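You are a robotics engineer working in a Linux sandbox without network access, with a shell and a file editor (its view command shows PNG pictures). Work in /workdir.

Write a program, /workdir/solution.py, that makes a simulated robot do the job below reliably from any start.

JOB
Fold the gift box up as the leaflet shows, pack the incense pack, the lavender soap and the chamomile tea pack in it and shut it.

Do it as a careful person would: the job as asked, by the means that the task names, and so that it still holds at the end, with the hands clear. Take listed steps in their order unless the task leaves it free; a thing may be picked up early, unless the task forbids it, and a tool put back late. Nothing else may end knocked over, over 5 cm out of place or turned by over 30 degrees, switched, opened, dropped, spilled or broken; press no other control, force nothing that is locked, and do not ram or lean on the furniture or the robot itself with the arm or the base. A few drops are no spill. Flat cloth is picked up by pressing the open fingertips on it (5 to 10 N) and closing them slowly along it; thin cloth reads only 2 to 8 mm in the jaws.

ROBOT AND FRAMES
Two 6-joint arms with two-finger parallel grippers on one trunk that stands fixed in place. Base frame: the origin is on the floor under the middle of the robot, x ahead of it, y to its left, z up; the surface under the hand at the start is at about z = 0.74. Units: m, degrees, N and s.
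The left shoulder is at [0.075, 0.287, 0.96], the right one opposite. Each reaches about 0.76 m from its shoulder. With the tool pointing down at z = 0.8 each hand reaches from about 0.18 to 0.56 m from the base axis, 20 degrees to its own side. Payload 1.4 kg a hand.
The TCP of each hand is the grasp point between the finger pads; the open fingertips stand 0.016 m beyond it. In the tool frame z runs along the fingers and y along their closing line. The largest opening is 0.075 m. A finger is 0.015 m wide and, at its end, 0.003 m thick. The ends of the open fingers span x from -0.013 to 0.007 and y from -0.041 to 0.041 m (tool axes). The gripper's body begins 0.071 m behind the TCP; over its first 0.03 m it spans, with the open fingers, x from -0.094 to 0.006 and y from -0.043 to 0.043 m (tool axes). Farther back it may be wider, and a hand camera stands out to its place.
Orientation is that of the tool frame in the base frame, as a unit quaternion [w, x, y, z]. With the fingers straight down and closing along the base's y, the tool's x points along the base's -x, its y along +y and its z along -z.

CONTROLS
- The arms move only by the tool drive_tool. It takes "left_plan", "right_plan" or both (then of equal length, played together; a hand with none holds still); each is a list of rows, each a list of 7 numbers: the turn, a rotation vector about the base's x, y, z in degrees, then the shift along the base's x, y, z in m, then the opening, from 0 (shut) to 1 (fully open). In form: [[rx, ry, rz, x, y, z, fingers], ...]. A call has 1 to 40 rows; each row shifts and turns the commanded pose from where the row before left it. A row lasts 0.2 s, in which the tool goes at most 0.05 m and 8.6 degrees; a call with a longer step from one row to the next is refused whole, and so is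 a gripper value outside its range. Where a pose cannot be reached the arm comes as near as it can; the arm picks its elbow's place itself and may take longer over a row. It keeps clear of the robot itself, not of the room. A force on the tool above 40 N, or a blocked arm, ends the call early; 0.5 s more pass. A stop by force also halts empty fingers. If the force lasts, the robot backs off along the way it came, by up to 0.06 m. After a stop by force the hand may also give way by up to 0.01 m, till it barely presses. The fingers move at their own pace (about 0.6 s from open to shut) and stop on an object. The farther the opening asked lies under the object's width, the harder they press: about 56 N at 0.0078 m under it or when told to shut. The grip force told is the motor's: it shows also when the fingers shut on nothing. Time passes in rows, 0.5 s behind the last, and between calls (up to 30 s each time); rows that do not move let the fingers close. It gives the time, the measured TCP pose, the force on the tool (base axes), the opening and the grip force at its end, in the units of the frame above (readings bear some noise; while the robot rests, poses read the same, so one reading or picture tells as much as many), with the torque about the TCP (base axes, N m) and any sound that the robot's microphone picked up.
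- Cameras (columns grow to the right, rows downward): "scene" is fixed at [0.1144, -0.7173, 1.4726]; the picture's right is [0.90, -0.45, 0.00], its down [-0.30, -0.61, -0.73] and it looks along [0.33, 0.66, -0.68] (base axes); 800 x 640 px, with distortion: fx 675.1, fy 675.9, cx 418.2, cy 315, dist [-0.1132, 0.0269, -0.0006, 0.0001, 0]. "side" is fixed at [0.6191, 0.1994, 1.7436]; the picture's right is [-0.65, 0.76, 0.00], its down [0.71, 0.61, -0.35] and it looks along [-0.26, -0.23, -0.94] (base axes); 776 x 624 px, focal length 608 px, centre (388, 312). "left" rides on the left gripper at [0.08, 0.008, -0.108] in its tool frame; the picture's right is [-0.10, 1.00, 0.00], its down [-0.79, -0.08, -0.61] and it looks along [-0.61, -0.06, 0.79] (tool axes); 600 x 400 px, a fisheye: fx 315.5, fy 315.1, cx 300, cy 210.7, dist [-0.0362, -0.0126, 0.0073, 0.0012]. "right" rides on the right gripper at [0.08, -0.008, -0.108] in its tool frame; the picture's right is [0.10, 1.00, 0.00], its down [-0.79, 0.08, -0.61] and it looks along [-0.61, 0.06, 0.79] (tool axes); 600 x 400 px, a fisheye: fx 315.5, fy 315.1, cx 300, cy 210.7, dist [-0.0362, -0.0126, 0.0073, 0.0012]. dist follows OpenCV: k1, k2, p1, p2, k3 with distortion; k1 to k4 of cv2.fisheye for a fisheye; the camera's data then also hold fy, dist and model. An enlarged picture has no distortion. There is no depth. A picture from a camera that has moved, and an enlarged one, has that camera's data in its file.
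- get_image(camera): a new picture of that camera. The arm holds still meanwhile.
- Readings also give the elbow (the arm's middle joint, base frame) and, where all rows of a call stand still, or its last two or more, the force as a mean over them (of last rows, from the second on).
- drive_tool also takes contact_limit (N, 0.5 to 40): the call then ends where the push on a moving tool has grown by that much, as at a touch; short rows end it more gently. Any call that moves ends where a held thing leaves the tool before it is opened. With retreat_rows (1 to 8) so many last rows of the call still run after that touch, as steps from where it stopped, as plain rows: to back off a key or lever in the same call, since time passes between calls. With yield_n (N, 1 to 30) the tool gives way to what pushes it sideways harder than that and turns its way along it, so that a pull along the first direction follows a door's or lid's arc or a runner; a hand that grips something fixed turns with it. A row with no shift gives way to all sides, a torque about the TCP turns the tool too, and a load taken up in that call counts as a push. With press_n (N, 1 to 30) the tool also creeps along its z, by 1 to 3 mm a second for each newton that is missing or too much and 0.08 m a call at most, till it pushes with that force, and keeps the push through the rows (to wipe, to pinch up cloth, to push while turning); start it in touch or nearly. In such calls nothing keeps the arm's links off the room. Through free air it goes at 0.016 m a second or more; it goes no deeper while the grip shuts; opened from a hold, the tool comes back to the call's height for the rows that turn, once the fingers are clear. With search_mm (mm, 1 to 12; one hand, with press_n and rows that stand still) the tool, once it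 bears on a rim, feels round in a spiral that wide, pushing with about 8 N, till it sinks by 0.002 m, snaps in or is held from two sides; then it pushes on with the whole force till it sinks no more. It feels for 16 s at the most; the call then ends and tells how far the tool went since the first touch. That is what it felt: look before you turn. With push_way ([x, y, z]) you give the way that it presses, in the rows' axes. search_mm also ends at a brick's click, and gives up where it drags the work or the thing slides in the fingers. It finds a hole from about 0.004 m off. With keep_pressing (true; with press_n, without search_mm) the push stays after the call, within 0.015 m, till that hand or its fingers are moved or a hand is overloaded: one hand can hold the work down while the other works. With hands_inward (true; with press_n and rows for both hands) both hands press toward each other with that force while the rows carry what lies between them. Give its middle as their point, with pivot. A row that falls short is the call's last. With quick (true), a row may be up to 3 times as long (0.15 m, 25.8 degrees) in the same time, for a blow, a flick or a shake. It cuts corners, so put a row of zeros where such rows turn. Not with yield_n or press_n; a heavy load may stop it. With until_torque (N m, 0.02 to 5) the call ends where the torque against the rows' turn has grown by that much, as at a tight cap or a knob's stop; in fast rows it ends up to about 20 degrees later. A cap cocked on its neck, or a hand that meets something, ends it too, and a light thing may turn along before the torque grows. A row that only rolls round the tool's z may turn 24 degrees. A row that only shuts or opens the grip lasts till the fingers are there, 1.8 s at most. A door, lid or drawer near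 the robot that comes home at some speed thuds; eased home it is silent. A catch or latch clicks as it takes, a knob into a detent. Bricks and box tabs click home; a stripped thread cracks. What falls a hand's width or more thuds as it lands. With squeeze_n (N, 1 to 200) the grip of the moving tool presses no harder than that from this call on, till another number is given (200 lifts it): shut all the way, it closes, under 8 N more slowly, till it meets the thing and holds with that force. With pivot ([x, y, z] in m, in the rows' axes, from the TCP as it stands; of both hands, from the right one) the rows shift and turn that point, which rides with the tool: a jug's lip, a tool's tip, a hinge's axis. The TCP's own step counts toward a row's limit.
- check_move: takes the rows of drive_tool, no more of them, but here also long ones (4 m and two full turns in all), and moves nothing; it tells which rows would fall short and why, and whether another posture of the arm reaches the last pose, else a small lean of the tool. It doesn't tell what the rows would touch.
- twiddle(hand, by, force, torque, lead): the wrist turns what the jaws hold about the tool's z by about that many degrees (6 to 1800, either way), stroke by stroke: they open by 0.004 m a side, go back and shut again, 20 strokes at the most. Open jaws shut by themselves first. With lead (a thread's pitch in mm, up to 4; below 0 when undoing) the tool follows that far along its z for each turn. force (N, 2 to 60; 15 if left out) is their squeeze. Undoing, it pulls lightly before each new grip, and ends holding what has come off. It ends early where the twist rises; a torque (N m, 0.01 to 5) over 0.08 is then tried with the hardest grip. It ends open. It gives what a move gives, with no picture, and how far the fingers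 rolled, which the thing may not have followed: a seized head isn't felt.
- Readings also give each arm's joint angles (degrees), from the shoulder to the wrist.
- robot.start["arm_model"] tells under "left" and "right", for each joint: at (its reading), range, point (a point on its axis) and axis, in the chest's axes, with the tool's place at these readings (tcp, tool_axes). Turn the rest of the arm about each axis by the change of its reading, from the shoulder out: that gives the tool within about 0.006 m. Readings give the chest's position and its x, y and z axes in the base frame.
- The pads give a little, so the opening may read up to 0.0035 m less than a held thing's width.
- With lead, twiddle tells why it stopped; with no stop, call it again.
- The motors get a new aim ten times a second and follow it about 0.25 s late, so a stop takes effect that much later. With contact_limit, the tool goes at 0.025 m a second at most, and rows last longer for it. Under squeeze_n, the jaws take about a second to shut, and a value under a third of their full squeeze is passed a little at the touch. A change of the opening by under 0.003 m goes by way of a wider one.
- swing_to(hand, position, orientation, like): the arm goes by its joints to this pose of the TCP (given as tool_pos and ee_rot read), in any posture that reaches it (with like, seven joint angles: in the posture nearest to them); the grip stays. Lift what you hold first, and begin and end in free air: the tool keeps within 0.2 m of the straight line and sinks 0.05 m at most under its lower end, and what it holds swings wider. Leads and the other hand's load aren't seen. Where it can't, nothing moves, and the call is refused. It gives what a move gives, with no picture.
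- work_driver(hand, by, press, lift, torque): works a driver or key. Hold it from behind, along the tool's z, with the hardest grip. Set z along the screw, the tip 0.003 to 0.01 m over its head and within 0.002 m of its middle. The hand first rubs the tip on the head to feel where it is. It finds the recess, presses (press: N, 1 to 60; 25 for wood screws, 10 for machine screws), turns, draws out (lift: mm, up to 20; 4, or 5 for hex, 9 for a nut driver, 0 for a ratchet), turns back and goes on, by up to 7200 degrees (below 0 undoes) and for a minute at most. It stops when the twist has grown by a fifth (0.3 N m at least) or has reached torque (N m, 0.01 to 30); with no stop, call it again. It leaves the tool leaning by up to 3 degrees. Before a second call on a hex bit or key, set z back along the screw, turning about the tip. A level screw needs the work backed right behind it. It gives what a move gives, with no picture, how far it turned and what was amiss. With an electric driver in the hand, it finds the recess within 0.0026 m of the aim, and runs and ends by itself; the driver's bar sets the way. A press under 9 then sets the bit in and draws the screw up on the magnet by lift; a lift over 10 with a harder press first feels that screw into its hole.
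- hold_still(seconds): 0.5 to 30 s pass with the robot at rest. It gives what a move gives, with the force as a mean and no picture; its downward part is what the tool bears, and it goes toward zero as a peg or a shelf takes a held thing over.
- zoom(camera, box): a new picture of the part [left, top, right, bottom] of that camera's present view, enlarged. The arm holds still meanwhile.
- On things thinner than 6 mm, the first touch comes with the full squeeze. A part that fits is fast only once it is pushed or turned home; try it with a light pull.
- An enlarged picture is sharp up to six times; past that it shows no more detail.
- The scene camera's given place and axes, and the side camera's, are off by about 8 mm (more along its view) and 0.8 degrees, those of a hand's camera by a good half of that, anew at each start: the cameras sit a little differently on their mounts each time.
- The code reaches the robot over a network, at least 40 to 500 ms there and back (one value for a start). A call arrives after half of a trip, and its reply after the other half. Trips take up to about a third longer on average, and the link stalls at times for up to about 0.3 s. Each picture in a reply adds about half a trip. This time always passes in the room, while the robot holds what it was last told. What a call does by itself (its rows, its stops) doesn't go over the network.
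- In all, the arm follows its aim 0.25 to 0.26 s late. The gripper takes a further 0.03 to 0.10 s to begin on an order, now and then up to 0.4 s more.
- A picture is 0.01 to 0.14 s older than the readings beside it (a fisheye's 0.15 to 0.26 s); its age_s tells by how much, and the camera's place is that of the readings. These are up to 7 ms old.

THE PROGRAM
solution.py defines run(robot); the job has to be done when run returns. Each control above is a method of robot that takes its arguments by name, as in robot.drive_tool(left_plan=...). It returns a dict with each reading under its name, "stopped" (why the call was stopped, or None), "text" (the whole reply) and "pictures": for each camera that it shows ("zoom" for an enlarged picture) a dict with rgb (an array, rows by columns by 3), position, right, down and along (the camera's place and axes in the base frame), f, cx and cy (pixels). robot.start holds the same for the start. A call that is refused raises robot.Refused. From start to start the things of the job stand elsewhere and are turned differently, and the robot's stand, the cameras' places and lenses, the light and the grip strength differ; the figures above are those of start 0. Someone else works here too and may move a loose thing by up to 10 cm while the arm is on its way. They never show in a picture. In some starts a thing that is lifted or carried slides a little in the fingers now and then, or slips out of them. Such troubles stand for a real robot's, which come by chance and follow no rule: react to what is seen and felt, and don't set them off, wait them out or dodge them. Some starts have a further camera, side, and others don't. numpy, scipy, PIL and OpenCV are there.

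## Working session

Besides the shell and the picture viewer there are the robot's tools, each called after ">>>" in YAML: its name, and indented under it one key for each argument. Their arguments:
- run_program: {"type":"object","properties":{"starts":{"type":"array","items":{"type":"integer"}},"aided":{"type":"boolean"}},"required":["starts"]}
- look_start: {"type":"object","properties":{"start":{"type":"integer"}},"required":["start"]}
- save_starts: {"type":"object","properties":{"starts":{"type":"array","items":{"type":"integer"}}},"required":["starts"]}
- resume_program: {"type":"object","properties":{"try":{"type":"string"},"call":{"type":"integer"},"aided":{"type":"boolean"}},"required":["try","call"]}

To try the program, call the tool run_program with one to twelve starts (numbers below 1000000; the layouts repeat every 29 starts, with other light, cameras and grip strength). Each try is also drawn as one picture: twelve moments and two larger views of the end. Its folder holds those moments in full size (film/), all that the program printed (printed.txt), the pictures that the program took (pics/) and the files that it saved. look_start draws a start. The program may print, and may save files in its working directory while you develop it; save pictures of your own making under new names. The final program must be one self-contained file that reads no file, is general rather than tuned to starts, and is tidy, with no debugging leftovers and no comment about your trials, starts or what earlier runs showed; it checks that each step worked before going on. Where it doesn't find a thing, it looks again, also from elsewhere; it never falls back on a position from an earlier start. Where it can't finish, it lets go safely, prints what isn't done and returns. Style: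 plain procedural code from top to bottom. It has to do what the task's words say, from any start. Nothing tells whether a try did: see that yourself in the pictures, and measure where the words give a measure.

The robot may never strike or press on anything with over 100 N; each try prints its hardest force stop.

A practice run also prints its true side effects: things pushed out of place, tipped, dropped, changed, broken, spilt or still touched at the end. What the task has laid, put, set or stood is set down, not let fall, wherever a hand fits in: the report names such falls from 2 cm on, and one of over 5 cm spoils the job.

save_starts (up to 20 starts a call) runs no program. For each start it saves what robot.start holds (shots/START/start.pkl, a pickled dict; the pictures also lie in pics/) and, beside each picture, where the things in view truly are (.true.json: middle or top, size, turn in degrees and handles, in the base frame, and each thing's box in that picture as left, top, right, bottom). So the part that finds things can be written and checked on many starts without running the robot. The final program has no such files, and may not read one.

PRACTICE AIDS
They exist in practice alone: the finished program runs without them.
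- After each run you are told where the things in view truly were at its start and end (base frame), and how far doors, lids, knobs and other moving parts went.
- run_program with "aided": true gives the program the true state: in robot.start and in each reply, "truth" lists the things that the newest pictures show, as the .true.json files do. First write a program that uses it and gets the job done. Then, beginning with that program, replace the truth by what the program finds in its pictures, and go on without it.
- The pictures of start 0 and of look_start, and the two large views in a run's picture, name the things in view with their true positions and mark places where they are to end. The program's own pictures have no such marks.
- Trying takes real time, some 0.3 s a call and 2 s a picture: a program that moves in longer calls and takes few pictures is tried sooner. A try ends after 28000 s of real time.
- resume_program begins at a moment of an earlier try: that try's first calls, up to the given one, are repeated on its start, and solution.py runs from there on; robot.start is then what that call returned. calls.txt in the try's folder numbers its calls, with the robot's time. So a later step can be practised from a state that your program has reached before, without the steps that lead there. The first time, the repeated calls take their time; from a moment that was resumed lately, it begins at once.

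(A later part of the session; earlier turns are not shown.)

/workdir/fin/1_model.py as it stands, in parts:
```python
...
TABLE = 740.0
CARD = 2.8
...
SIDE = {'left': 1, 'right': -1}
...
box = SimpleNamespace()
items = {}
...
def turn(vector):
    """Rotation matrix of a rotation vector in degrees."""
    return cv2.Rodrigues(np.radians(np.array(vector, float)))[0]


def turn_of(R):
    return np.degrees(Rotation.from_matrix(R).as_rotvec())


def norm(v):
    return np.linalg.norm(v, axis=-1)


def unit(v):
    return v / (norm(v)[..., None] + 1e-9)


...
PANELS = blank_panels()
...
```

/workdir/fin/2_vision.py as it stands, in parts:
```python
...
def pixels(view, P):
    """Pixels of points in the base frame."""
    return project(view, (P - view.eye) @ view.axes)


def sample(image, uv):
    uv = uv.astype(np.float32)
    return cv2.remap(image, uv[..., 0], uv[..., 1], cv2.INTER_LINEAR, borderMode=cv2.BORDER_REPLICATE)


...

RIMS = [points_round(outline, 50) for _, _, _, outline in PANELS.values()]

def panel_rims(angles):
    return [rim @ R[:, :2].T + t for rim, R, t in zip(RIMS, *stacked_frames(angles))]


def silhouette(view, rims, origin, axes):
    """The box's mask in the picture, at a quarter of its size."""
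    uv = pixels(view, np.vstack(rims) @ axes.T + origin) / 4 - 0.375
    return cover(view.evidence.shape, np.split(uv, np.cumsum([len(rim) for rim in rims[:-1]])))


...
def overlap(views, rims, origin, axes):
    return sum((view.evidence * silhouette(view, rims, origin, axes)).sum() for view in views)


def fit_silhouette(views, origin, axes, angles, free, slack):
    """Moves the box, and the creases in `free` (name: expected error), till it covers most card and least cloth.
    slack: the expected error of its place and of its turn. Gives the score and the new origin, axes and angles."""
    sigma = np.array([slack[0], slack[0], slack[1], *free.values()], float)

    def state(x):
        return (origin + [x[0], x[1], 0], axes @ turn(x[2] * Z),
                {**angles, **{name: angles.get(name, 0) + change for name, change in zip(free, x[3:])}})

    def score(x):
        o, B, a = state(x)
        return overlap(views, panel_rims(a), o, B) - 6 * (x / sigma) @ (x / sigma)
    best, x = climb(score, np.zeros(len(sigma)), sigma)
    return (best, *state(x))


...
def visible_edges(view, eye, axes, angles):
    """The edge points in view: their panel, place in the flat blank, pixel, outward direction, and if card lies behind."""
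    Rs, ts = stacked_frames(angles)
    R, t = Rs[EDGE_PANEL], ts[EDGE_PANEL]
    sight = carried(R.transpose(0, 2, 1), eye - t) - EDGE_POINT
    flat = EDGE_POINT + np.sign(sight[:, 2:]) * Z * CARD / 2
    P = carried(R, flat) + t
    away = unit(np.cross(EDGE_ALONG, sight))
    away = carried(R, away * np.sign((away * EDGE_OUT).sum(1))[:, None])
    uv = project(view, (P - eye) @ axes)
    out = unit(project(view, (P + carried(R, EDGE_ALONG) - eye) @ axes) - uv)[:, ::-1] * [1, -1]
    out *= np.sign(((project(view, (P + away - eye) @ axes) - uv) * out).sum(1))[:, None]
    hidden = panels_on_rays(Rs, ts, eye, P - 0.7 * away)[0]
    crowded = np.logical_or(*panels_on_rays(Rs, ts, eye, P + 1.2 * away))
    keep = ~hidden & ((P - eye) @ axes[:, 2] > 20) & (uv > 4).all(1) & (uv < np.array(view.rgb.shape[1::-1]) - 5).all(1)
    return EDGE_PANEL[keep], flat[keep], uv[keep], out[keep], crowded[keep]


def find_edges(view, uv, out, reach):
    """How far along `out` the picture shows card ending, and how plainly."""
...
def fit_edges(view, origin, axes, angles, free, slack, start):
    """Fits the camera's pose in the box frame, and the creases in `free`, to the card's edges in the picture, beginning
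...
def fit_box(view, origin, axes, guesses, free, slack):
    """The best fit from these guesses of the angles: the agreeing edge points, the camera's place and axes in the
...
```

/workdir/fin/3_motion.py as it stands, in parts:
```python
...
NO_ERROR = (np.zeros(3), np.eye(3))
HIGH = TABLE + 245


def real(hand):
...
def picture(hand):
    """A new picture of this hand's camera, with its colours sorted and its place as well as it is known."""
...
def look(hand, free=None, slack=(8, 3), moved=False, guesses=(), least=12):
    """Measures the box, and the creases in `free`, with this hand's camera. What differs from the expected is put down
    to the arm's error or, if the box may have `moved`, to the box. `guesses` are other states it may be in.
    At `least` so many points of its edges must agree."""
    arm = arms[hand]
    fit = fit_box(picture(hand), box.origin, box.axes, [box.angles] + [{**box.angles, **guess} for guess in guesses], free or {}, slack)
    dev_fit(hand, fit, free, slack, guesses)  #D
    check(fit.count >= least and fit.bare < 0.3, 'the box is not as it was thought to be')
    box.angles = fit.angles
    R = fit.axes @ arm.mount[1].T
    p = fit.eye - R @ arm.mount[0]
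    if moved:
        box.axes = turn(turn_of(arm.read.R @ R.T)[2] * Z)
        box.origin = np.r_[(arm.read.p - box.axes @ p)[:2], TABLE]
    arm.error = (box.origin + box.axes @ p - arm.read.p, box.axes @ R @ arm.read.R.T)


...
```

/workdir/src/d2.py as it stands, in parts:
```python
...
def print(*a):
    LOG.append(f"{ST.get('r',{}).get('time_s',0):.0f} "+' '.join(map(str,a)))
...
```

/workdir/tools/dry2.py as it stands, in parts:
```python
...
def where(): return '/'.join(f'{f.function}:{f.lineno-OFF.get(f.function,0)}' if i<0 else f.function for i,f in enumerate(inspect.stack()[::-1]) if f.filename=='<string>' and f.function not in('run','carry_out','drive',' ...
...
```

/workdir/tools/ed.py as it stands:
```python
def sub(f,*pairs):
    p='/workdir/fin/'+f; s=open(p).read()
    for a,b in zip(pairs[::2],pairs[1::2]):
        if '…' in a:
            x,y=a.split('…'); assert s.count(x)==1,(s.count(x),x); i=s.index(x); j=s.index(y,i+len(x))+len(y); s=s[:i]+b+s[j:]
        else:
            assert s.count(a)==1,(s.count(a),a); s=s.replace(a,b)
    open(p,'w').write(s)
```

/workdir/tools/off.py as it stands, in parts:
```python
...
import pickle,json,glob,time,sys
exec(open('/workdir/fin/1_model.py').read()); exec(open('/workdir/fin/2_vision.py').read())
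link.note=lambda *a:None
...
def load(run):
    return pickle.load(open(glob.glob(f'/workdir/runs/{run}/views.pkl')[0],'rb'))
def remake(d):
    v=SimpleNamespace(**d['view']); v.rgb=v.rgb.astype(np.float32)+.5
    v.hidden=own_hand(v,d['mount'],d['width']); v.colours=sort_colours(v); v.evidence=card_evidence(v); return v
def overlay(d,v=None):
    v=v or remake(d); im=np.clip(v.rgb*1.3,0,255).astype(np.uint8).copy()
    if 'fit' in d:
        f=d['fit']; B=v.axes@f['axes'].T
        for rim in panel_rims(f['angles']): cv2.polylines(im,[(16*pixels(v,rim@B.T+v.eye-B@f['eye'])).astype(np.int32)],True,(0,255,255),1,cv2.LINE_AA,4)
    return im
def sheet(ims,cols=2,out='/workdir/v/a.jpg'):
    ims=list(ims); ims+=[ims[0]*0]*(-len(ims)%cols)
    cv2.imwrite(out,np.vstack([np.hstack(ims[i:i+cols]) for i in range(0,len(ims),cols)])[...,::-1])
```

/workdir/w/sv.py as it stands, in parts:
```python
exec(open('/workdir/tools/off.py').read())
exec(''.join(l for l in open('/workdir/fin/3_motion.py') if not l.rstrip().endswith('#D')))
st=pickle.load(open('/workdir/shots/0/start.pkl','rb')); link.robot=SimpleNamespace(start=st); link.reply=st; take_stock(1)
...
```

View /workdir/v/a.jpg

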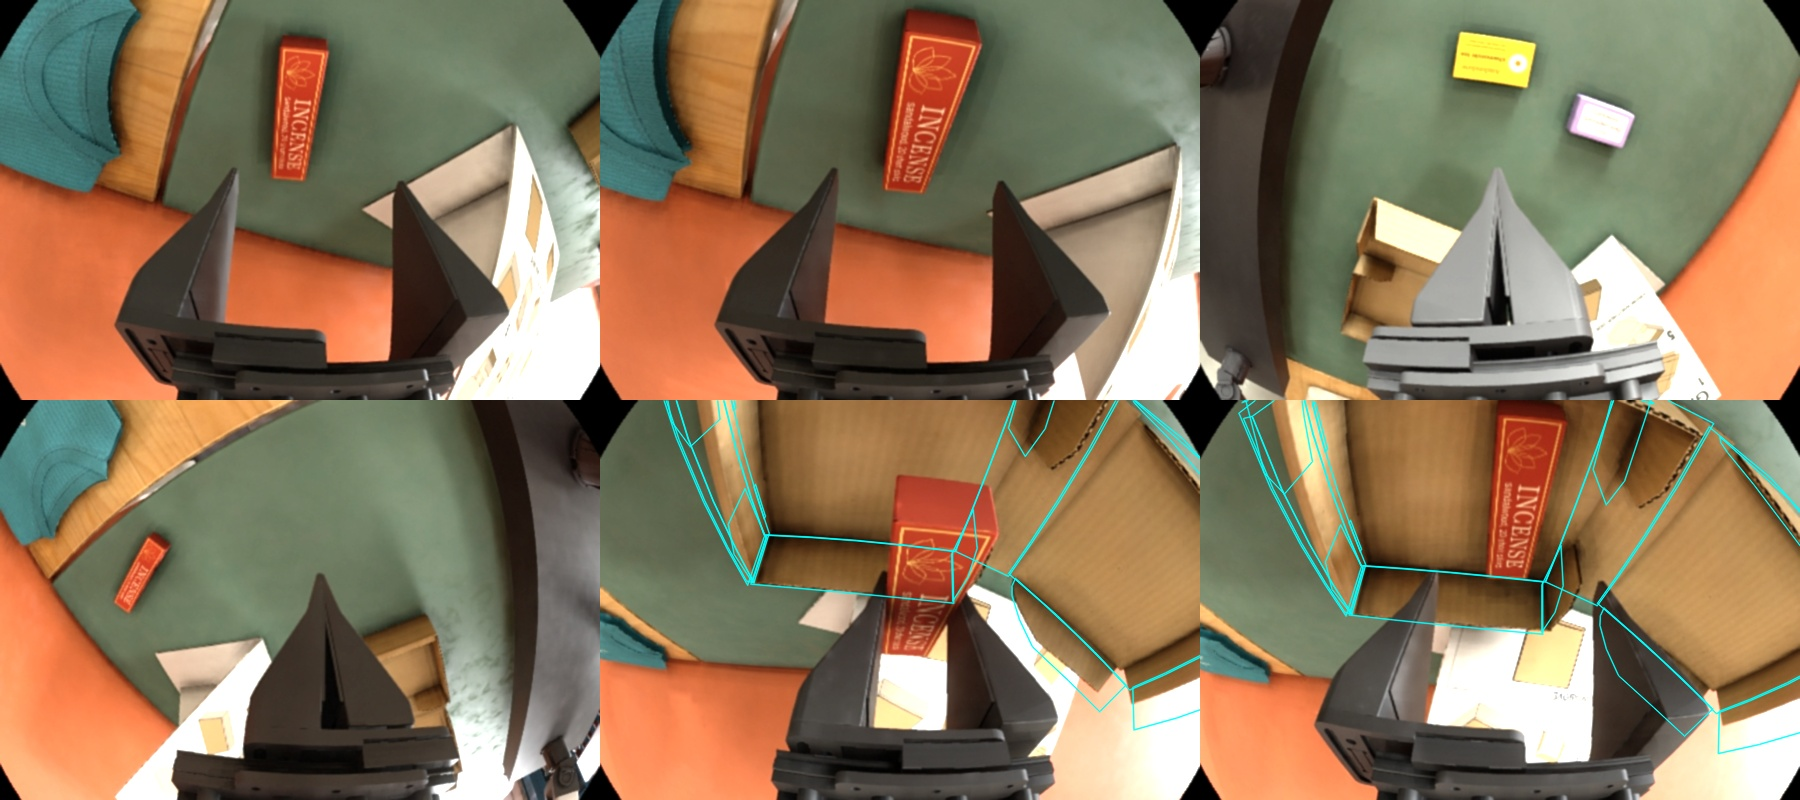

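```bash
cd /workdir; cat > w/e3.py <<'E'
exec(open('/workdir/tools/off.py').read())
rows=[]
for run in ['058_start%d'%s for s in (0,2,6,7,8,10,11)]+['057_start5','057_start13']:
    L=load(run); E={h:[] for h in SIDE}; out=[]
    for i,d in enumerate(L):
        if 'fit' in d and d.get('pose'):
            f=d['fit']; B=turn(d['pose'][1]*Z); o=np.r_[d['pose'][0][:2],TABLE]
            R=B@f['axes']@d['mount'][1].T; p=o+B@f['eye']-R@d['mount'][0]; p0,R0,_=d['read']
            e=np.r_[p-p0,turn_of(R@R0.T)]; E[d['h']].append(e)
            v=remake(d)
            panel,flat,uv,o_,crowded=visible_edges(v,f['eye'],f['axes'],f['angles'])
            shown=sample(v.hidden,uv[None])[0]==0
            cl=sample(v.colours['cloth'],(uv+7*o_)[None])[0]>.5
            off,w=find_edges(v,uv,o_,3)
            ok=(w>.5)&(abs(off)<1.2)
            out.append((i,d['h'],e,f['count'],(shown&~crowded).sum(),(shown&~crowded&cl).sum(),(ok&cl&~crowded&shown).sum(),f['bare']))
    for i,h,e,c,n,ncl,okc,b in out:
        e=e-np.median(E[h],0); rows.append((run,i,h,norm(e[:3]),norm(e[3:]),c,n,ncl,okc,b))
pickle.dump(rows,open('/workdir/w/e3.pkl','wb'))
rows.sort(key=lambda r:r[5]/max(r[6],1))
for r in rows[:42]: print('%s %3d %s err %4.0f %4.1f n%3d of %3d (%.2f) cloth %3d/%3d b%.2f'%(r[0][4:],r[1],r[2][0],r[3],r[4],r[5],r[6],r[5]/max(r[6],1),r[8],r[7],r[9]))
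print('bad ones beyond:')
for r in rows[42:]:
    if r[3]>14 or r[4]>5: print('%s %3d %s err %4.0f %4.1f n%3d of %3d (%.2f) cloth %3d/%3d b%.2f'%(r[0][4:],r[1],r[2][0],r[3],r[4],r[5],r[6],r[5]/max(r[6],1),r[8],r[7],r[9]))
print(len(rows),np.percentile([r[5]/max(r[6],1) for r in rows],[5,10,25,50,75])*100)
E
python3 w/e3.py
```

```text
start2  52 l err    1  1.5 n 12 of  57 (0.21) cloth   1/  9 b0.05
start2  64 r err   26  7.0 n 14 of  54 (0.26) cloth   5/ 10 b0.04
start6  82 r err    3  0.7 n 24 of  89 (0.27) cloth  19/ 20 b0.00
start6  83 r err    3  0.7 n 24 of  89 (0.27) cloth  20/ 20 b0.00
start6  34 l err   16  2.0 n 46 of 162 (0.28) cloth  33/ 95 b0.02
start7  42 l err   11  1.0 n 30 of 105 (0.29) cloth  22/ 45 b0.01
start2  77 r err   13  1.3 n 30 of  94 (0.32) cloth  27/ 35 b0.02
start2  63 r err   23  7.0 n 25 of  76 (0.33) cloth  16/ 17 b0.04
start0  68 l err    4  1.5 n 36 of 107 (0.34) cloth  25/ 35 b0.01
start11  27 l err    7  1.0 n 44 of 116 (0.38) cloth  25/ 49 b0.01
start6  86 r err    5  0.8 n 24 of  63 (0.38) cloth   7/  7 b0.00
start2  37 l err    7  3.6 n 41 of 105 (0.39) cloth  37/ 52 b0.03
start2  76 r err   10  1.4 n 37 of  92 (0.40) cloth  24/ 36 b0.01
start7 114 r err   37  2.8 n 36 of  89 (0.40) cloth  31/ 53 b0.08
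start2  78 r err   11  0.2 n 39 of  96 (0.41) cloth  33/ 45 b0.00
start7  78 r err   13  5.7 n 37 of  90 (0.41) cloth  33/ 55 b0.01
start2  79 r err    8  0.8 n 40 of  97 (0.41) cloth  34/ 44 b0.00
start7 100 r err   32  2.9 n 38 of  92 (0.41) cloth  30/ 50 b0.02
start2  38 l err    8  1.5 n 63 of 146 (0.43) cloth  47/ 73 b0.02
start6  87 r err    6  1.0 n 19 of  44 (0.43) cloth   5/  8 b0.00
start7 102 r err    9  2.6 n 40 of  92 (0.43) cloth  37/ 55 b0.03
start2  53 r err    5  1.8 n 42 of  96 (0.44) cloth  31/ 34 b0.00
start7  87 l err    9  4.3 n 24 of  53 (0.45) cloth  18/ 26 b0.01
start7  36 l err   13  0.8 n 44 of  96 (0.46) cloth  23/ 35 b0.02
start6  46 l err    6  0.9 n 54 of 116 (0.47) cloth  36/ 54 b0.02
start2  54 r err    4  2.0 n 45 of  96 (0.47) cloth  33/ 34 b0.00
start7 107 r err   31  0.5 n 44 of  92 (0.48) cloth  33/ 53 b0.03
start7 109 r err    8  2.6 n 44 of  92 (0.48) cloth  40/ 55 b0.03
start2   7 r err    3  1.5 n 98 of 204 (0.48) cloth  72/ 72 b0.00
start11  47 r err   16  2.2 n 31 of  64 (0.48) cloth  21/ 21 b0.00
start6  81 l err    6  0.9 n 34 of  68 (0.50) cloth  14/ 24 b0.04
start2   4 l err    8  1.5 n107 of 211 (0.51) cloth  92/ 95 b0.00
start7 116 r err    7  2.4 n 47 of  92 (0.51) cloth  42/ 55 b0.02
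start11  48 r err   15  2.2 n 26 of  50 (0.52) cloth  24/ 25 b0.00
start2   6 l err    5  2.1 n 94 of 167 (0.56) cloth  63/ 66 b0.00
start0  63 l err    3  1.6 n 99 of 175 (0.57) cloth  85/ 88 b0.00
start0  67 l err    3  2.0 n 79 of 137 (0.58) cloth  32/ 51 b0.01
start6  39 r err    2  1.0 n101 of 174 (0.58) cloth  76/ 84 b0.01
start2  36 l err    3  3.4 n 68 of 117 (0.58) cloth  24/ 38 b0.02
start11  26 l err    5  1.1 n 79 of 134 (0.59) cloth  28/ 42 b0.00
start7  95 r err    2  1.3 n 55 of  93 (0.59) cloth  53/ 55 b0.01
start0  69 l err    2  0.7 n 85 of 143 (0.59) cloth  56/ 71 b0.01
bad ones beyond:
start2  68 l err   25  1.1 n 28 of  47 (0.60) cloth  27/ 42 b0.06
start0  37 l err   16  3.4 n 65 of  95 (0.68) cloth  55/ 59 b0.01
start2  80 l err   21  1.1 n 27 of  37 (0.73) cloth  12/ 20 b0.10
start0  36 l err   14  1.8 n 89 of 120 (0.74) cloth  65/ 81 b0.00
start11  57 l err   15  1.2 n 40 of  51 (0.78) cloth  42/ 51 b0.08
start11  58 l err   15  1.1 n 40 of  46 (0.87) cloth  38/ 46 b0.03
start0 105 l err   16  2.0 n 60 of  59 (1.02) cloth  28/ 37 b0.06
start2  81 l err   22  2.1 n 47 of  33 (1.42) cloth  12/ 17 b0.05
start11  62 l err   15  1.6 n 58 of  28 (2.07) cloth  22/ 25 b0.06
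340 [41.3 55.9 75.7 87.8 96.3]
```

```bash
cd /workdir; cat > w/t6.py <<'E'
# perturbation test of fit_box on late-stage views
exec(open('/workdir/tools/off.py').read())
import re
rng=np.random.default_rng(int(sys.argv[1]) if len(sys.argv)>1 else 0)
SL=eval(sys.argv[2]) if len(sys.argv)>2 else (30,8)
res={}
t0=time.time();n=0
for run in ['058_start0','058_start11','057_start5','057_start13','058_start2','058_start7']:
    L=load(run); step=None; tag={}
    for l in open(f'/workdir/runs/{run}/log.txt'):
        if '== ' in l: step=l.split('== ')[1][:9]; k=0
        m=re.search(r'look#(\d+)',l)
        if m: tag[int(m[1])]=f'{step}/{k}'; k+=1
    E={h:[] for h in SIDE}
    for d in L:
        if 'fit' in d and d.get('pose') and d['fit']['count']>55:
            f=d['fit']; B=turn(d['pose'][1]*Z); o=np.r_[d['pose'][0][:2],TABLE]
            R=B@f['axes']@d['mount'][1].T; p=o+B@f['eye']-R@d['mount'][0]; p0,R0,_=d['read']; E[d['h']].append(np.r_[p-p0,turn_of(R@R0.T)])
    for i,t in tag.items():
        if not t.startswith(('pack','set the','shut')): continue
        d=L[i]; v=remake(d); e=np.median(E[d['h']],0); p0,R0,_=d['read']
        p=p0+e[:3]; R=turn(e[3:])@R0; v.tool=p; v.eye=p+R@d['mount'][0]; v.axes=R@d['mount'][1]
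        o=np.r_[d['pose'][0][:2],TABLE]; B=turn(d['pose'][1]*Z)
        ang={**d['fit']['angles']}
        ref=fit_box(v,o,B,[ang],{},(5,2)); out=[]
        for k in range(3):
            a=rng.uniform(0,6.28); r=rng.uniform(30,100); o2=o+[r*np.cos(a),r*np.sin(a),0]; B2=turn(rng.uniform(-15,15)*Z)@B
            f=fit_box(v,o2,B2,[ang],{},SL); n+=1
            out.append(f"{norm(f.eye-ref.eye):.0f}" + (f"(n{f.count})" if norm(f.eye-ref.eye)>8 else ''))
        res.setdefault(t[:4]+t[9:]+d['h'][0],[]).append(f"{run[9:]}#{i}:n{ref.count} "+'/'.join(out))
for k,v in res.items(): print(k,' | '.join(v))
print((time.time()-t0)/n)
E
python3 w/t6.py 0
```

```text
numpy/_core/fromnumeric.py:3860: RuntimeWarning: Mean of empty slice.
  return _methods._mean(a, axis=axis, dtype=dtype,
numpy/_core/_methods.py:144: RuntimeWarning: invalid value encountered in scalar divide
  ret = ret.dtype.type(ret / rcount)
Traceback (most recent call last):
  File "/workdir/w/t6.py", line 21, in <module>
    d=L[i]; v=remake(d); e=np.median(E[d['h']],0); p0,R0,_=d['read']
                                                           ~^^^^^^^^
KeyError: 'read'
```

```bash
cd /workdir; sed -i "s/'057_start5','057_start13',//" w/t6.py; python3 w/t6.py 0
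```

```text
set /0r 0#84:n61 17(n64)/9(n62)/11(n62) | 11#43:n72 3/2/6 | 2#53:n44 15(n41)/0/18(n40) | 7#78:n38 32(n27)/3/10(n42)
set /1r 0#85:n70 4/1/4 | 11#44:n70 1/16(n62)/1 | 2#54:n45 20(n40)/3/17(n41) | 7#79:n54 1/1/0
pack/0r 0#90:n49 7/4/1 | 11#47:n30 35(n28)/9(n32)/7 | 11#52:n55 3/2/2 | 2#63:n25 29(n21)/9(n26)/8 | 7#82:n37 46(n15)/5/6
pack/1r 0#91:n41 23(n30)/7/6 | 11#48:n21 24(n24)/22(n25)/22(n25) | 11#53:n52 1/1/1 | 2#64:n17 30(n11)/52(n10)/5 | 7#83:n29 5/5/12(n29)
pack/0l 0#95:n55 5/5/15(n50) | 0#100:n52 0/9(n44)/1 | 11#57:n51 3/4/3 | 2#68:n33 47(n17)/51(n23)/86(n9) | 2#73:n38 12(n36)/4/90(n22) | 7#87:n19 64(n11)/23(n25)/4 | 7#92:n47 15(n46)/108(n14)/73(n28)
pack/1l 0#96:n52 1/1/1 | 0#101:n53 9(n46)/93(n21)/1 | 11#58:n46 7/6/13(n43) | 2#69:n39 1/3/3 | 2#74:n44 64(n19)/7/62(n18) | 7#88:n36 40(n28)/88(n13)/10(n39) | 7#93:n47 3/49(n30)/23(n39)
shut/0r 0#103:n67 11(n67)/6/2 | 11#60:n62 17(n61)/2/2 | 2#76:n29 17(n37)/51(n24)/51(n24) | 7#95:n57 4/5/1 | 7#100:n52 54(n39)/12(n49)/62(n39) | 7#107:n42 56(n34)/40(n22)/9(n44) | 7#114:n51 3/1/27(n29)
shut/1l 0#104:n47 57(n30)/97(n9)/6 | 11#61:n38 51(n12)/55(n13)/71(n13) | 7#101:n68 2/1/4 | 7#108:n72 3/4/3 | 7#115:n66 5/5/1
shut/2l 0#105:n55 95(n6)/38(n25)/12(n61) | 11#62:n51 11(n57)/13(n59)/11(n59)
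shut/1r 2#77:n28 55(n31)/66(n18)/40(n19)
shut/2r 2#78:n45 1/6/20(n31) | 7#102:n40 22(n40)/63(n32)/64(n33) | 7#109:n42 62(n32)/30(n43)/61(n33) | 7#116:n42 52(n21)/63(n30)/65(n31)
shut/3r 2#79:n40 33(n33)/5/11(n41)
shut/4l 2#80:n21 127(n16)/27(n7)/44(n18)
shut/5l 2#81:n20 81(n9)/50(n13)/28(n44)
0.4133844346175959
```

```bash
cd /workdir; tools/V 058_start0 84 90 95 101 104 105
```

```text
(no output)
```

View /workdir/v/a.jpg

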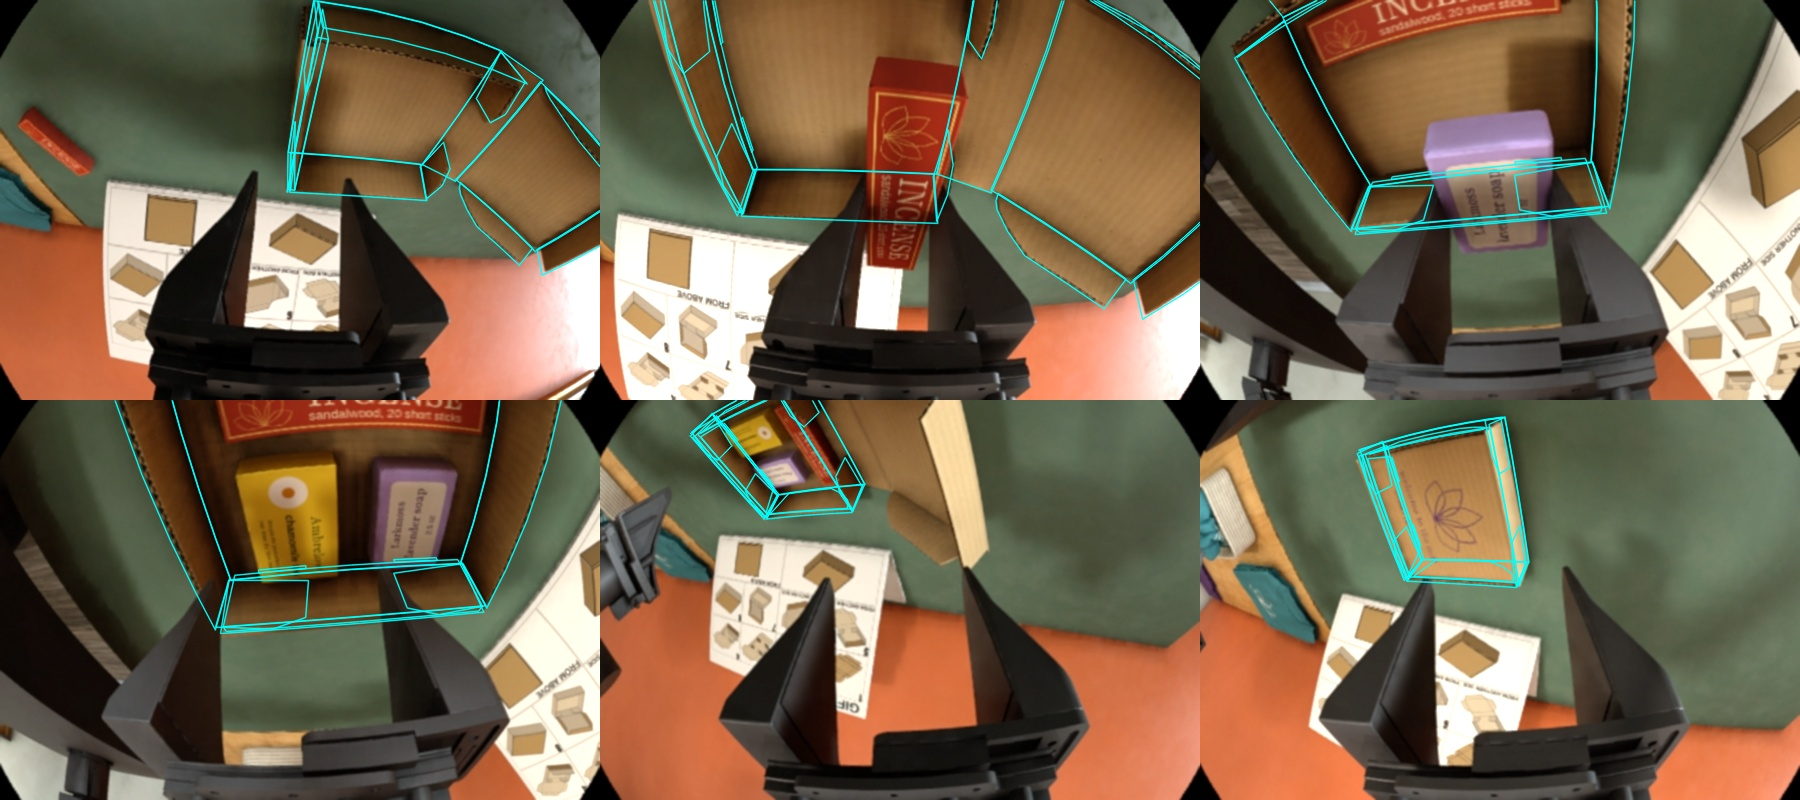

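```bash
cd /workdir; cat > w/p1.py <<'E'
exec(open('/workdir/tools/ed.py').read())
sub('2_vision.py','''def fit_box(view…    fits = []
''','''def likely_places(views, angles, origin, axes, shifts, twists):
    """The two places on this grid around the given one at which the box covers most card."""
    rims = panel_rims(angles)
    places = [(origin + [x, y, 0], axes @ turn(twist * Z)) for (x, y), twist in product(shifts, twists)]
    return sorted(places, key=lambda place: -overlap(views, rims, *place))[:2]


def fit_box(view, origin, axes, guesses, free, slack):
    """The best fit from these guesses of the angles: the agreeing edge points, the camera's place and axes in the
    box frame, the angles, and the share of the box's silhouette that the picture shows to be cloth."""
    starts = [(guesses[0], (origin, axes, guesses[0]))]
    for guess in guesses:
        places = [(origin, axes)]
        if slack == ANYWHERE:
            places += likely_places([view], guess, origin, axes, list(product(range(-100, 101, 25), repeat=2)), range(-24, 25, 12))
        starts += [(guess, fit_silhouette([view], *place, guess, free, slack)[1:]) for place in places]
    fits = []
''','''RIMS = [''','''ANYWHERE = (40, 12)
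RIMS = [''')
E
python3 w/p1.py; python3 - <<'E'
s=open('/workdir/w/t6.py').read()
s=s.replace("ang={**d['fit']['angles']}","ang={**d['angles']} if 'shut the /1' in t else {**d['fit']['angles']}")
s=s.replace('''out.append(f"{norm(f.eye-ref.eye):.0f}" + (f"(n{f.count})" if norm(f.eye-ref.eye)>8 else ''))''','''C=np.array([(x,y,25) for x in(-90,90) for y in(-80,80)]); er=norm(((C-f.eye)@f.axes-(C-ref.eye)@ref.axes)@v.axes.T*[1,1,0]).max(); out.append(f"{er:.0f}" + (f"(n{f.count})" if er>6 else ''))''')
s=s.replace("if not t.startswith(('pack','set the','shut')): continue","if not t.startswith(('pack','set the','shut')) or run=='058_start7' and i>78: continue")
open('/workdir/w/t6.py','w').write(s)
E
python3 w/t6.py 0 "(40,12)"
```

```text
set /0r 0#84:n61 9(n63)/2/6 | 11#43:n72 5/1/7(n60) | 2#53:n44 7(n41)/2/8(n43) | 7#78:n38 5/31(n30)/31(n31)
set /1r 0#85:n70 3/2/3 | 11#44:n70 0/9(n62)/2 | 2#54:n45 8(n46)/2/7(n41)
pack/0r 0#90:n49 0/0/0 | 11#47:n30 17(n34)/8(n31)/8(n32) | 11#52:n55 2/2/1 | 2#63:n25 6/5/5
pack/1r 0#91:n41 14(n29)/0/1 | 11#48:n21 20(n25)/20(n26)/19(n26) | 11#53:n52 1/0/0 | 2#64:n17 5/5/5
pack/0l 0#95:n55 0/2/3 | 0#100:n52 0/0/0 | 11#57:n51 4/4/3 | 2#68:n33 1/7(n32)/11(n25) | 2#73:n38 7(n37)/2/74(n30)
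pack/1l 0#96:n52 1/0/1 | 0#101:n53 1/94(n20)/0 | 11#58:n46 7(n51)/7(n51)/13(n42) | 2#69:n39 1/1/1 | 2#74:n44 17(n31)/4/14(n31)
shut/0r 0#103:n67 4/3/1 | 11#60:n62 3/0/1 | 2#76:n29 10(n40)/11(n39)/11(n39)
shut/1l 0#104:n64 5/5/4 | 11#61:n63 3/1/1
shut/2l 0#105:n55 3/3/4 | 11#62:n51 3/2/2
shut/1r 2#77:n28 23(n21)/33(n20)/19(n21)
shut/2r 2#78:n45 3/3/6
shut/3r 2#79:n40 5/5/5
shut/4l 2#80:n21 92(n0)/35(n7)/59(n15)
shut/5l 2#81:n20 49(n9)/34(n15)/11(n44)
0.9386819976944107
```

```bash
cd /workdir; cat > w/t7.py <<'E'
exec(open('/workdir/tools/off.py').read())
ims=[]
for run,i in (('058_start0',101),('058_start2',73),('058_start2',74),('058_start11',48),('058_start11',47),('058_start2',76)):
    d=load(run)[i]; v=remake(d); im=overlay(d,v)
    e=cv2.resize(v.evidence,(600,400)); ev=np.uint8(np.dstack([np.clip(e,0,1),np.clip(-e,0,1),0*e])*255)
    ims.append(np.hstack([cv2.resize(im,(450,300)),cv2.resize(ev,(450,300))]))
sheet(ims,2)
E
python3 w/t7.py
```

```text
(no output)
```

View /workdir/v/a.jpg

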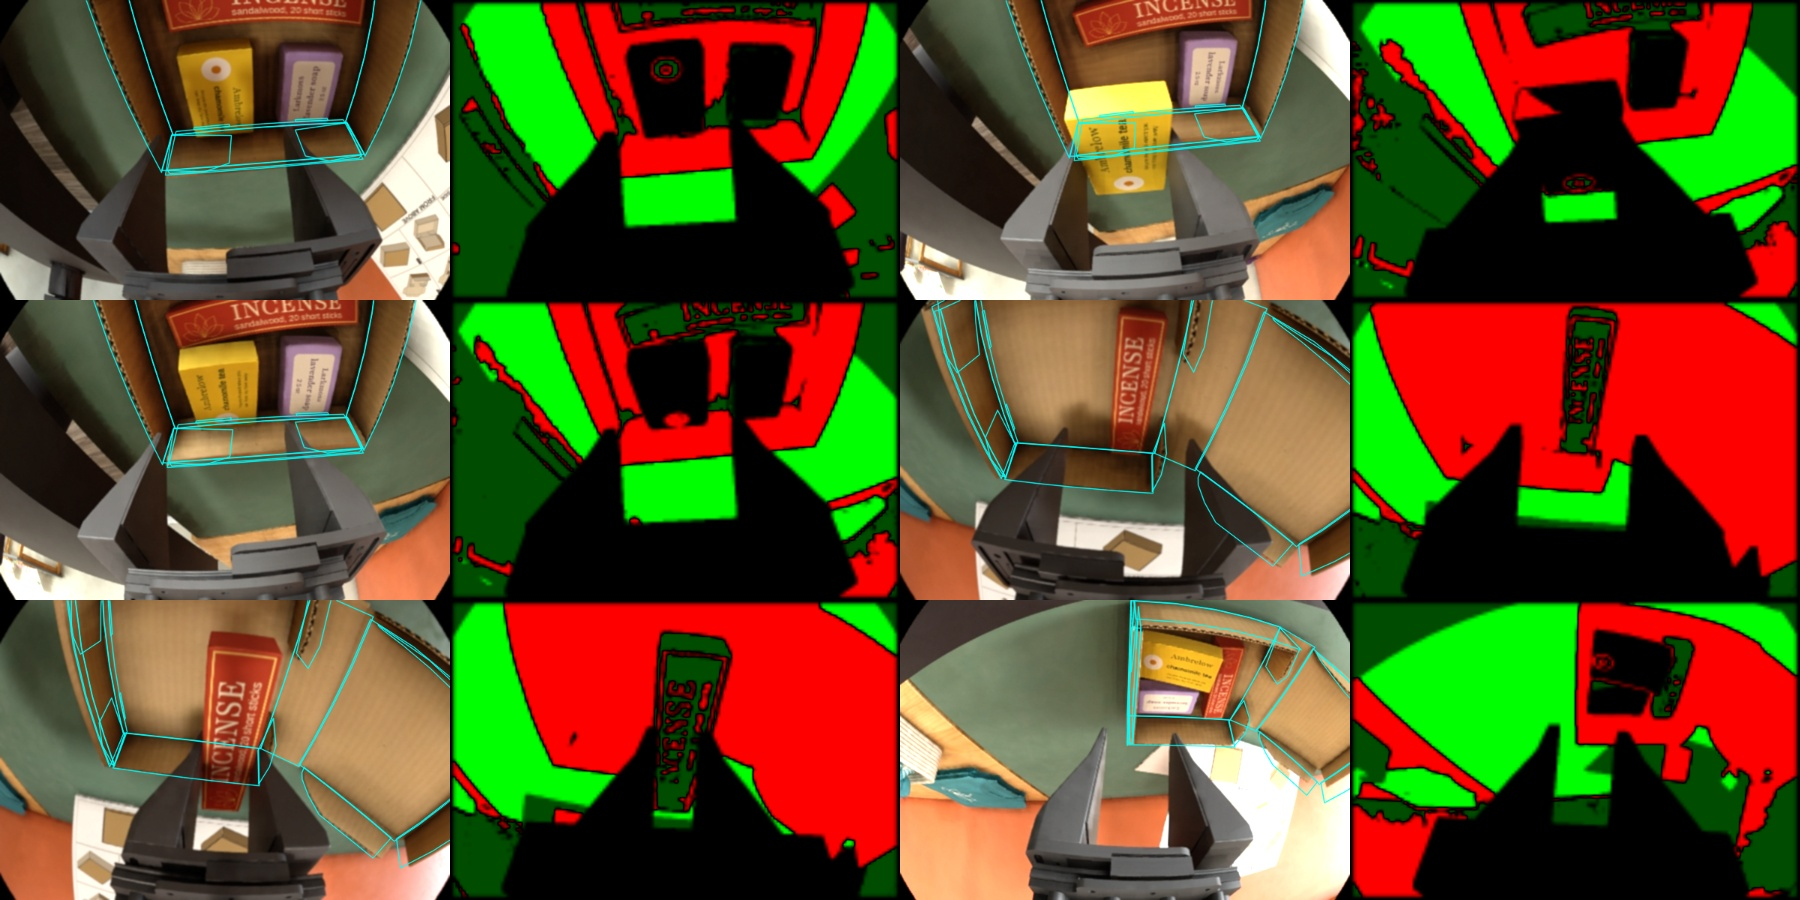

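```bash
cd /workdir; cat > w/t8.py <<'E'
exec(open('/workdir/tools/off.py').read())
d=load('058_start0')[101]; print({k:round(float(v)) for k,v in d['fit']['angles'].items()})
v=remake(d); f=d['fit']; B=v.axes@f['axes'].T
for n,rim in zip(PANELS,panel_rims(f['angles'])):
    if n.startswith('side'): print(n,rim.round().tolist(),pixels(v,rim@B.T+v.eye-B@f['eye']).round().tolist())
cv2.imwrite('v/a.jpg',overlay(d,v)[...,::-1])
E
python3 w/t8.py
```

```text
{'side-': 85, 'side+': 86, 'ear+': 88, 'rear+': 88, 'ear-': 88, 'rear-': 88, 'front': 90, 'top': 82, 'inner': 98, 'back': 21, 'lid': 16, 'wing-': 90, 'wing+': 90, 'flap': 73}
side+ [[92.0, -79.0, 1.0], [95.0, -79.0, 49.0], [95.0, -40.0, 49.0], [95.0, 0.0, 49.0], [95.0, 40.0, 49.0], [95.0, 79.0, 49.0], [92.0, 79.0, 1.0], [92.0, 40.0, 1.0], [92.0, 0.0, 1.0], [92.0, -40.0, 1.0]] [[461.0, 161.0], [486.0, 208.0], [506.0, 169.0], [527.0, 120.0], [547.0, 60.0], [563.0, -8.0], [504.0, -34.0], [496.0, 23.0], [485.0, 76.0], [473.0, 122.0]]
side- [[-92.0, 79.0, 1.0], [-96.0, 79.0, 49.0], [-96.0, 40.0, 49.0], [-96.0, 0.0, 49.0], [-96.0, -40.0, 49.0], [-96.0, -79.0, 49.0], [-92.0, -79.0, 1.0], [-92.0, -40.0, 1.0], [-92.0, 0.0, 1.0], [-92.0, 40.0, 1.0]] [[164.0, -27.0], [114.0, -3.0], [141.0, 74.0], [170.0, 140.0], [195.0, 191.0], [215.0, 229.0], [229.0, 177.0], [215.0, 138.0], [199.0, 90.0], [181.0, 34.0]]
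```

View /workdir/v/a.jpg

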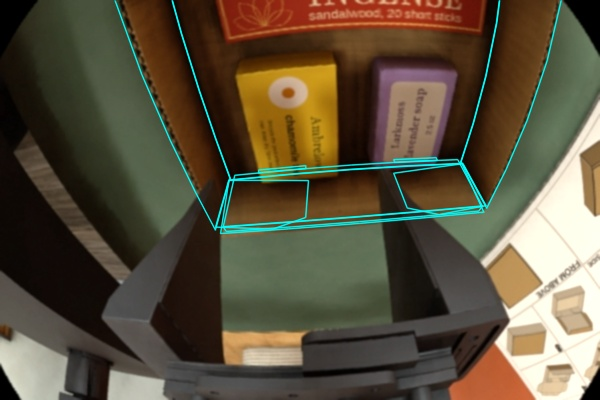

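```bash
cd /workdir; python3 - <<'E'
s=open('/workdir/w/t6.py').read()
s=s.replace("        ref=fit_box(","        ang.update({'side+':87,'side-':87})\n        ref=fit_box(")
s=s.replace("            C=np.array","            pass\n            C=np.array") 
s=s.replace("if er>6 else ''))","""if er>6 else ''))
            if er>30:
                G=likely_places([v],ang,o2,B2,list(product(range(-100,101,25),repeat=2)),range(-24,25,12)); rims=panel_rims(ang)
                print(run,i,'prior',(o2-o)[:2],turn_of(B2@B.T)[2].round(),'true ov',overlap([v],rims,o,B).round(),[((g[0]-o)[:2],turn_of(g[1]@B.T)[2].round(),overlap([v],rims,*g).round()) for g in G],[ (round(q[0]),(q[1]-o)[:2]) for q in [fit_silhouette([v],*g,ang,{},SL) for g in G]])""")
s=s.replace("or run=='058_start7' and i>78","or run=='058_start7' and i>78 or run=='058_start2' and i>76")
open('/workdir/w/t6.py','w').write(s)
E
python3 w/t6.py 0 "(40,12)" | sed 's/array//g; s/np.float..//g'
```

```text
058_start0 101 prior [30.  91.1] -4.0 true ov 2451.0 [(([ 5. , -8.9]), (8.0), (2216.0)), (([ 5. , 16.1]), (8.0), (2203.0))] [(2481, ([-1.3,  3.2])), (2486, ([-1.1,  4. ]))]
058_start2 68 prior [39.9 88.9] 9.0 true ov 3013.0 [(([-10.1, -11.1]), (-15.0), (2804.0)), (([-10.1,  13.9]), (9.0), (2761.0))] [(3033, ([-0.3,  1.8])), (3037, ([-0.4,  2.3]))]
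058_start2 73 prior [-22.2 -82.3] 9.0 true ov 1861.0 [(([ 2.8, 17.7]), (-3.0), (1876.0)), (([ 2.8, -7.3]), (-3.0), (1760.0))] [(1919, ([3.1, 9.7])), (1920, ([ 3.5, 10.4]))]
058_start2 74 prior [44.5 38. ] -15.0 true ov 2082.0 [(([ -5.5, -12. ]), (-3.0), (1950.0)), (([-5.5, 13. ]), (-3.0), (1900.0))] [(2147, ([2.3, 6.4])), (2140, ([2.9, 6.8]))]
058_start7 78 prior [ 64.4 -10.8] 8.0 true ov 4124.0 [(([-10.6, -35.8]), (-4.0), (4274.0)), (([-10.6, -10.8]), (-4.0), (4272.0))] [(4470, ([ -1. , -24.9])), (4469, ([  1.7, -25.3]))]
058_start7 78 prior [ 54.2 -32.8] 11.0 true ov 4124.0 [(([ 4.2, -7.8]), (-1.0), (4329.0)), (([  4.2, -32.8]), (-1.0), (4239.0))] [(4473, ([ -0.3, -24.8])), (4467, ([  4. , -24.7]))]
058_start7 78 prior [-15.3 -48.2] 8.0 true ov 4124.0 [(([-15.3, -23.2]), (-4.0), (4303.0)), (([  9.7, -23.2]), (8.0), (4235.0))] [(4472, ([ -1.3, -25. ])), (4458, ([  3.3, -23.9]))]
set /0r 0#84:n63 8(n65)/1/7(n63) | 11#43:n74 5/2/6 | 2#53:n46 6(n40)/2/7(n42) | 7#78:n37 32(n33)/32(n30)/32(n30)
set /1r 0#85:n68 3/2/3 | 11#44:n70 4/7(n64)/0 | 2#54:n44 7(n42)/1/2
pack/0r 0#90:n52 0/0/0 | 11#47:n32 13(n32)/4/6 | 11#52:n62 0/1/0 | 2#63:n29 4/3/3
pack/1r 0#91:n45 14(n32)/0/1 | 11#48:n22 17(n27)/15(n27)/15(n27) | 11#53:n52 0/0/0 | 2#64:n25 2/20(n18)/1
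pack/0l 0#95:n58 3/0/0 | 0#100:n51 0/0/2 | 11#57:n54 1/0/0 | 2#68:n33 2/1/93(n10) | 2#73:n39 1/1/77(n29)
pack/1l 0#96:n50 0/1/1 | 0#101:n53 0/95(n21)/1 | 11#58:n48 0/0/4 | 2#69:n43 2/1/1 | 2#74:n42 10(n34)/1/56(n23)
shut/0r 0#103:n67 6/4/2 | 11#60:n64 1/0/0 | 2#76:n31 8(n38)/8(n39)/8(n40)
shut/1l 0#104:n65 6(n66)/6(n64)/5 | 11#61:n58 4/5/4
shut/2l 0#105:n34 12(n44)/8(n63)/9(n60) | 11#62:n28 11(n34)/11(n34)/10(n39)
0.8618094300230345
```

```bash
cd /workdir; cat > w/p2.py <<'E'
exec(open('/workdir/tools/ed.py').read())
sub('2_vision.py','''def fit_box(view…    return max(fits, key=lambda fit: fit[0])[1]
''','''def fit_box(view, places, guesses, free, slack):
    """The best fit from these places and guesses of the angles: the agreeing edge points, the camera's place and axes
    in the box frame, the angles, and the share of the box's silhouette that the picture shows to be cloth."""
    starts = [(places[0], guesses[0], (*places[0], guesses[0]))]
    starts += [(place, guess, fit_silhouette([view], *place, guess, free, slack)[1:]) for place, guess in product(places, guesses)]
    fits = []
    for place, guess, start in starts:
        count, eye, A, angles = fit_edges(view, *place, guess, free, slack, start)
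        B = view.axes @ A.T
        inside = view.evidence[silhouette(view, panel_rims(angles), view.eye - B @ eye, B) > 0]
        bare = (inside < -0.9).sum() / max((abs(inside) > 0.9).sum(), 1)
        fits.append((count + inside.sum() / 15, SimpleNamespace(count=count, eye=eye, axes=A, angles=angles, bare=bare)))
    return max(fits, key=lambda fit: fit[0])[1]
''','''ANYWHERE = (40, 12)
''','',
'''def likely_places(…[:2]


''','',
'''def fit_silhouette(''','''def likely_places(views, angles, origin, axes, xs, ys, twists):
    """The two places at which the box covers most card, out of these shifts and twists from the given place."""
    rims = panel_rims(angles)
    places = [(origin + [x, y, 0], axes @ turn(twist * Z)) for x, y, twist in product(xs, ys, twists)]
    return sorted(places, key=lambda place: -overlap(views, rims, *place))[:2]


def fit_silhouette(''',
'''def cut_edges():…EDGE_OUT = cut_edges()
''','''def panel_edges():
    """Points along the panels' edges: their panel, whether they lie on a crease, their place, direction and outward normal."""
    outlines = [np.float32(panel[3]) for panel in PANELS.values()]
    rows = []
    for k, outline in enumerate(outlines):
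        for a, b in zip(outline, np.roll(outline, -1, 0)):
            along = unit(b - a)
            out = along[::-1] * [1, -1]
            count = max(1, int(norm(b - a) / 6))
            for point in a + (np.arange(count)[:, None] + 0.5) / count * (b - a):
                crease = any(cv2.pointPolygonTest(other, tuple(point + 0.5 * out), False) > 0 for other in outlines)
                rows.append([k, crease, *point, 0, *along, 0, *out, 0])
    rows = np.array(rows)
    return rows[:, 0].astype(int), rows[:, 1] > 0, rows[:, 2:5], rows[:, 5:8], rows[:, 8:11]


EDGE_PANEL, EDGE_CREASE, EDGE_POINT, EDGE_ALONG, EDGE_OUT = panel_edges()
''',
'''np.sign(sight[:, 2:]) * Z * CARD / 2''','''np.where(EDGE_CREASE, -1, np.sign(sight[:, 2]))[:, None] * Z * CARD / 2''',
'''    keep = ~hidden & ((P''','''    keep = ~np.where(EDGE_CREASE, crowded, hidden) & ((P''',
'''outward direction, and if card lies behind."""''','''outward direction, and if card lies behind.
    A crease counts only where it is part of the box's silhouette."""''')
sub('3_motion.py','''    fit = fit_box(picture(hand), box.origin, box.axes, [box.angles] + [{**box.angles, **guess} for guess in guesses], free or {}, slack)
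''','''    view, places = picture(hand), [(box.origin, box.axes)]
    if slack == ANYWHERE:
        places += likely_places([view], box.angles, *places[0], range(-100, 101, 25), range(-100, 101, 25), range(-24, 25, 12))
    fit = fit_box(view, places, [box.angles] + [{**box.angles, **guess} for guess in guesses], free or {}, slack)
''','''        rims = panel_rims(angles)
        places = …[:2]:
''','''        for place in likely_places(views, angles, TABLE * Z, turn(yaw * Z), range(220, 550, 40), range(-280, 281, 40),
                                   range(-spread, spread + 1, 15)):
''','''HIGH = TABLE + 245
''','''HIGH = TABLE + 245
ANYWHERE = (20, 6)
''')
E
python3 w/p2.py; python3 - <<'E'
import re
s=open('/workdir/w/t6.py').read()
s=s.replace("fit_box(v,o,B,[ang]","fit_box(v,[(o,B)],[ang]").replace("f=fit_box(v,o2,B2,[ang],{},SL)","f=fit_box(v,[(o2,B2)]+likely_places([v],ang,o2,B2,range(-100,101,25),range(-100,101,25),range(-24,25,12)),[ang],{},SL)")
s=s[:s.index("            if er>30:")]+s[s.index("        res.setdefault"):]
open('/workdir/w/t6.py','w').write(s)
E
python3 w/t6.py 0 "(20,6)"
```

```text
set /0r 0#84:n166 0/3/0 | 11#43:n153 0/0/0 | 2#53:n142 1/0/1 | 7#78:n104 5/5/5
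set /1r 0#85:n180 0/0/0 | 11#44:n143 0/0/0 | 2#54:n143 1/1/1
pack/0r 0#90:n119 1/0/1 | 11#47:n107 3/2/2 | 11#52:n86 0/0/0 | 2#63:n84 1/1/1
pack/1r 0#91:n121 0/0/0 | 11#48:n96 2/1/2 | 11#53:n88 1/0/0 | 2#64:n80 1/1/1
pack/0l 0#95:n72 1/1/0 | 0#100:n69 0/1/2 | 11#57:n85 1/0/1 | 2#68:n59 1/1/3 | 2#73:n62 0/0/0
pack/1l 0#96:n93 0/0/1 | 0#101:n95 0/0/0 | 11#58:n105 0/0/0 | 2#69:n79 2/0/1 | 2#74:n82 0/0/0
shut/0r 0#103:n164 0/0/0 | 11#60:n176 2/1/1 | 2#76:n118 4/4/4
shut/1l 0#104:n183 1/2/1 | 11#61:n207 0/0/0
shut/2l 0#105:n203 2/1/1 | 11#62:n210 0/1/1
0.9979952077070872
```

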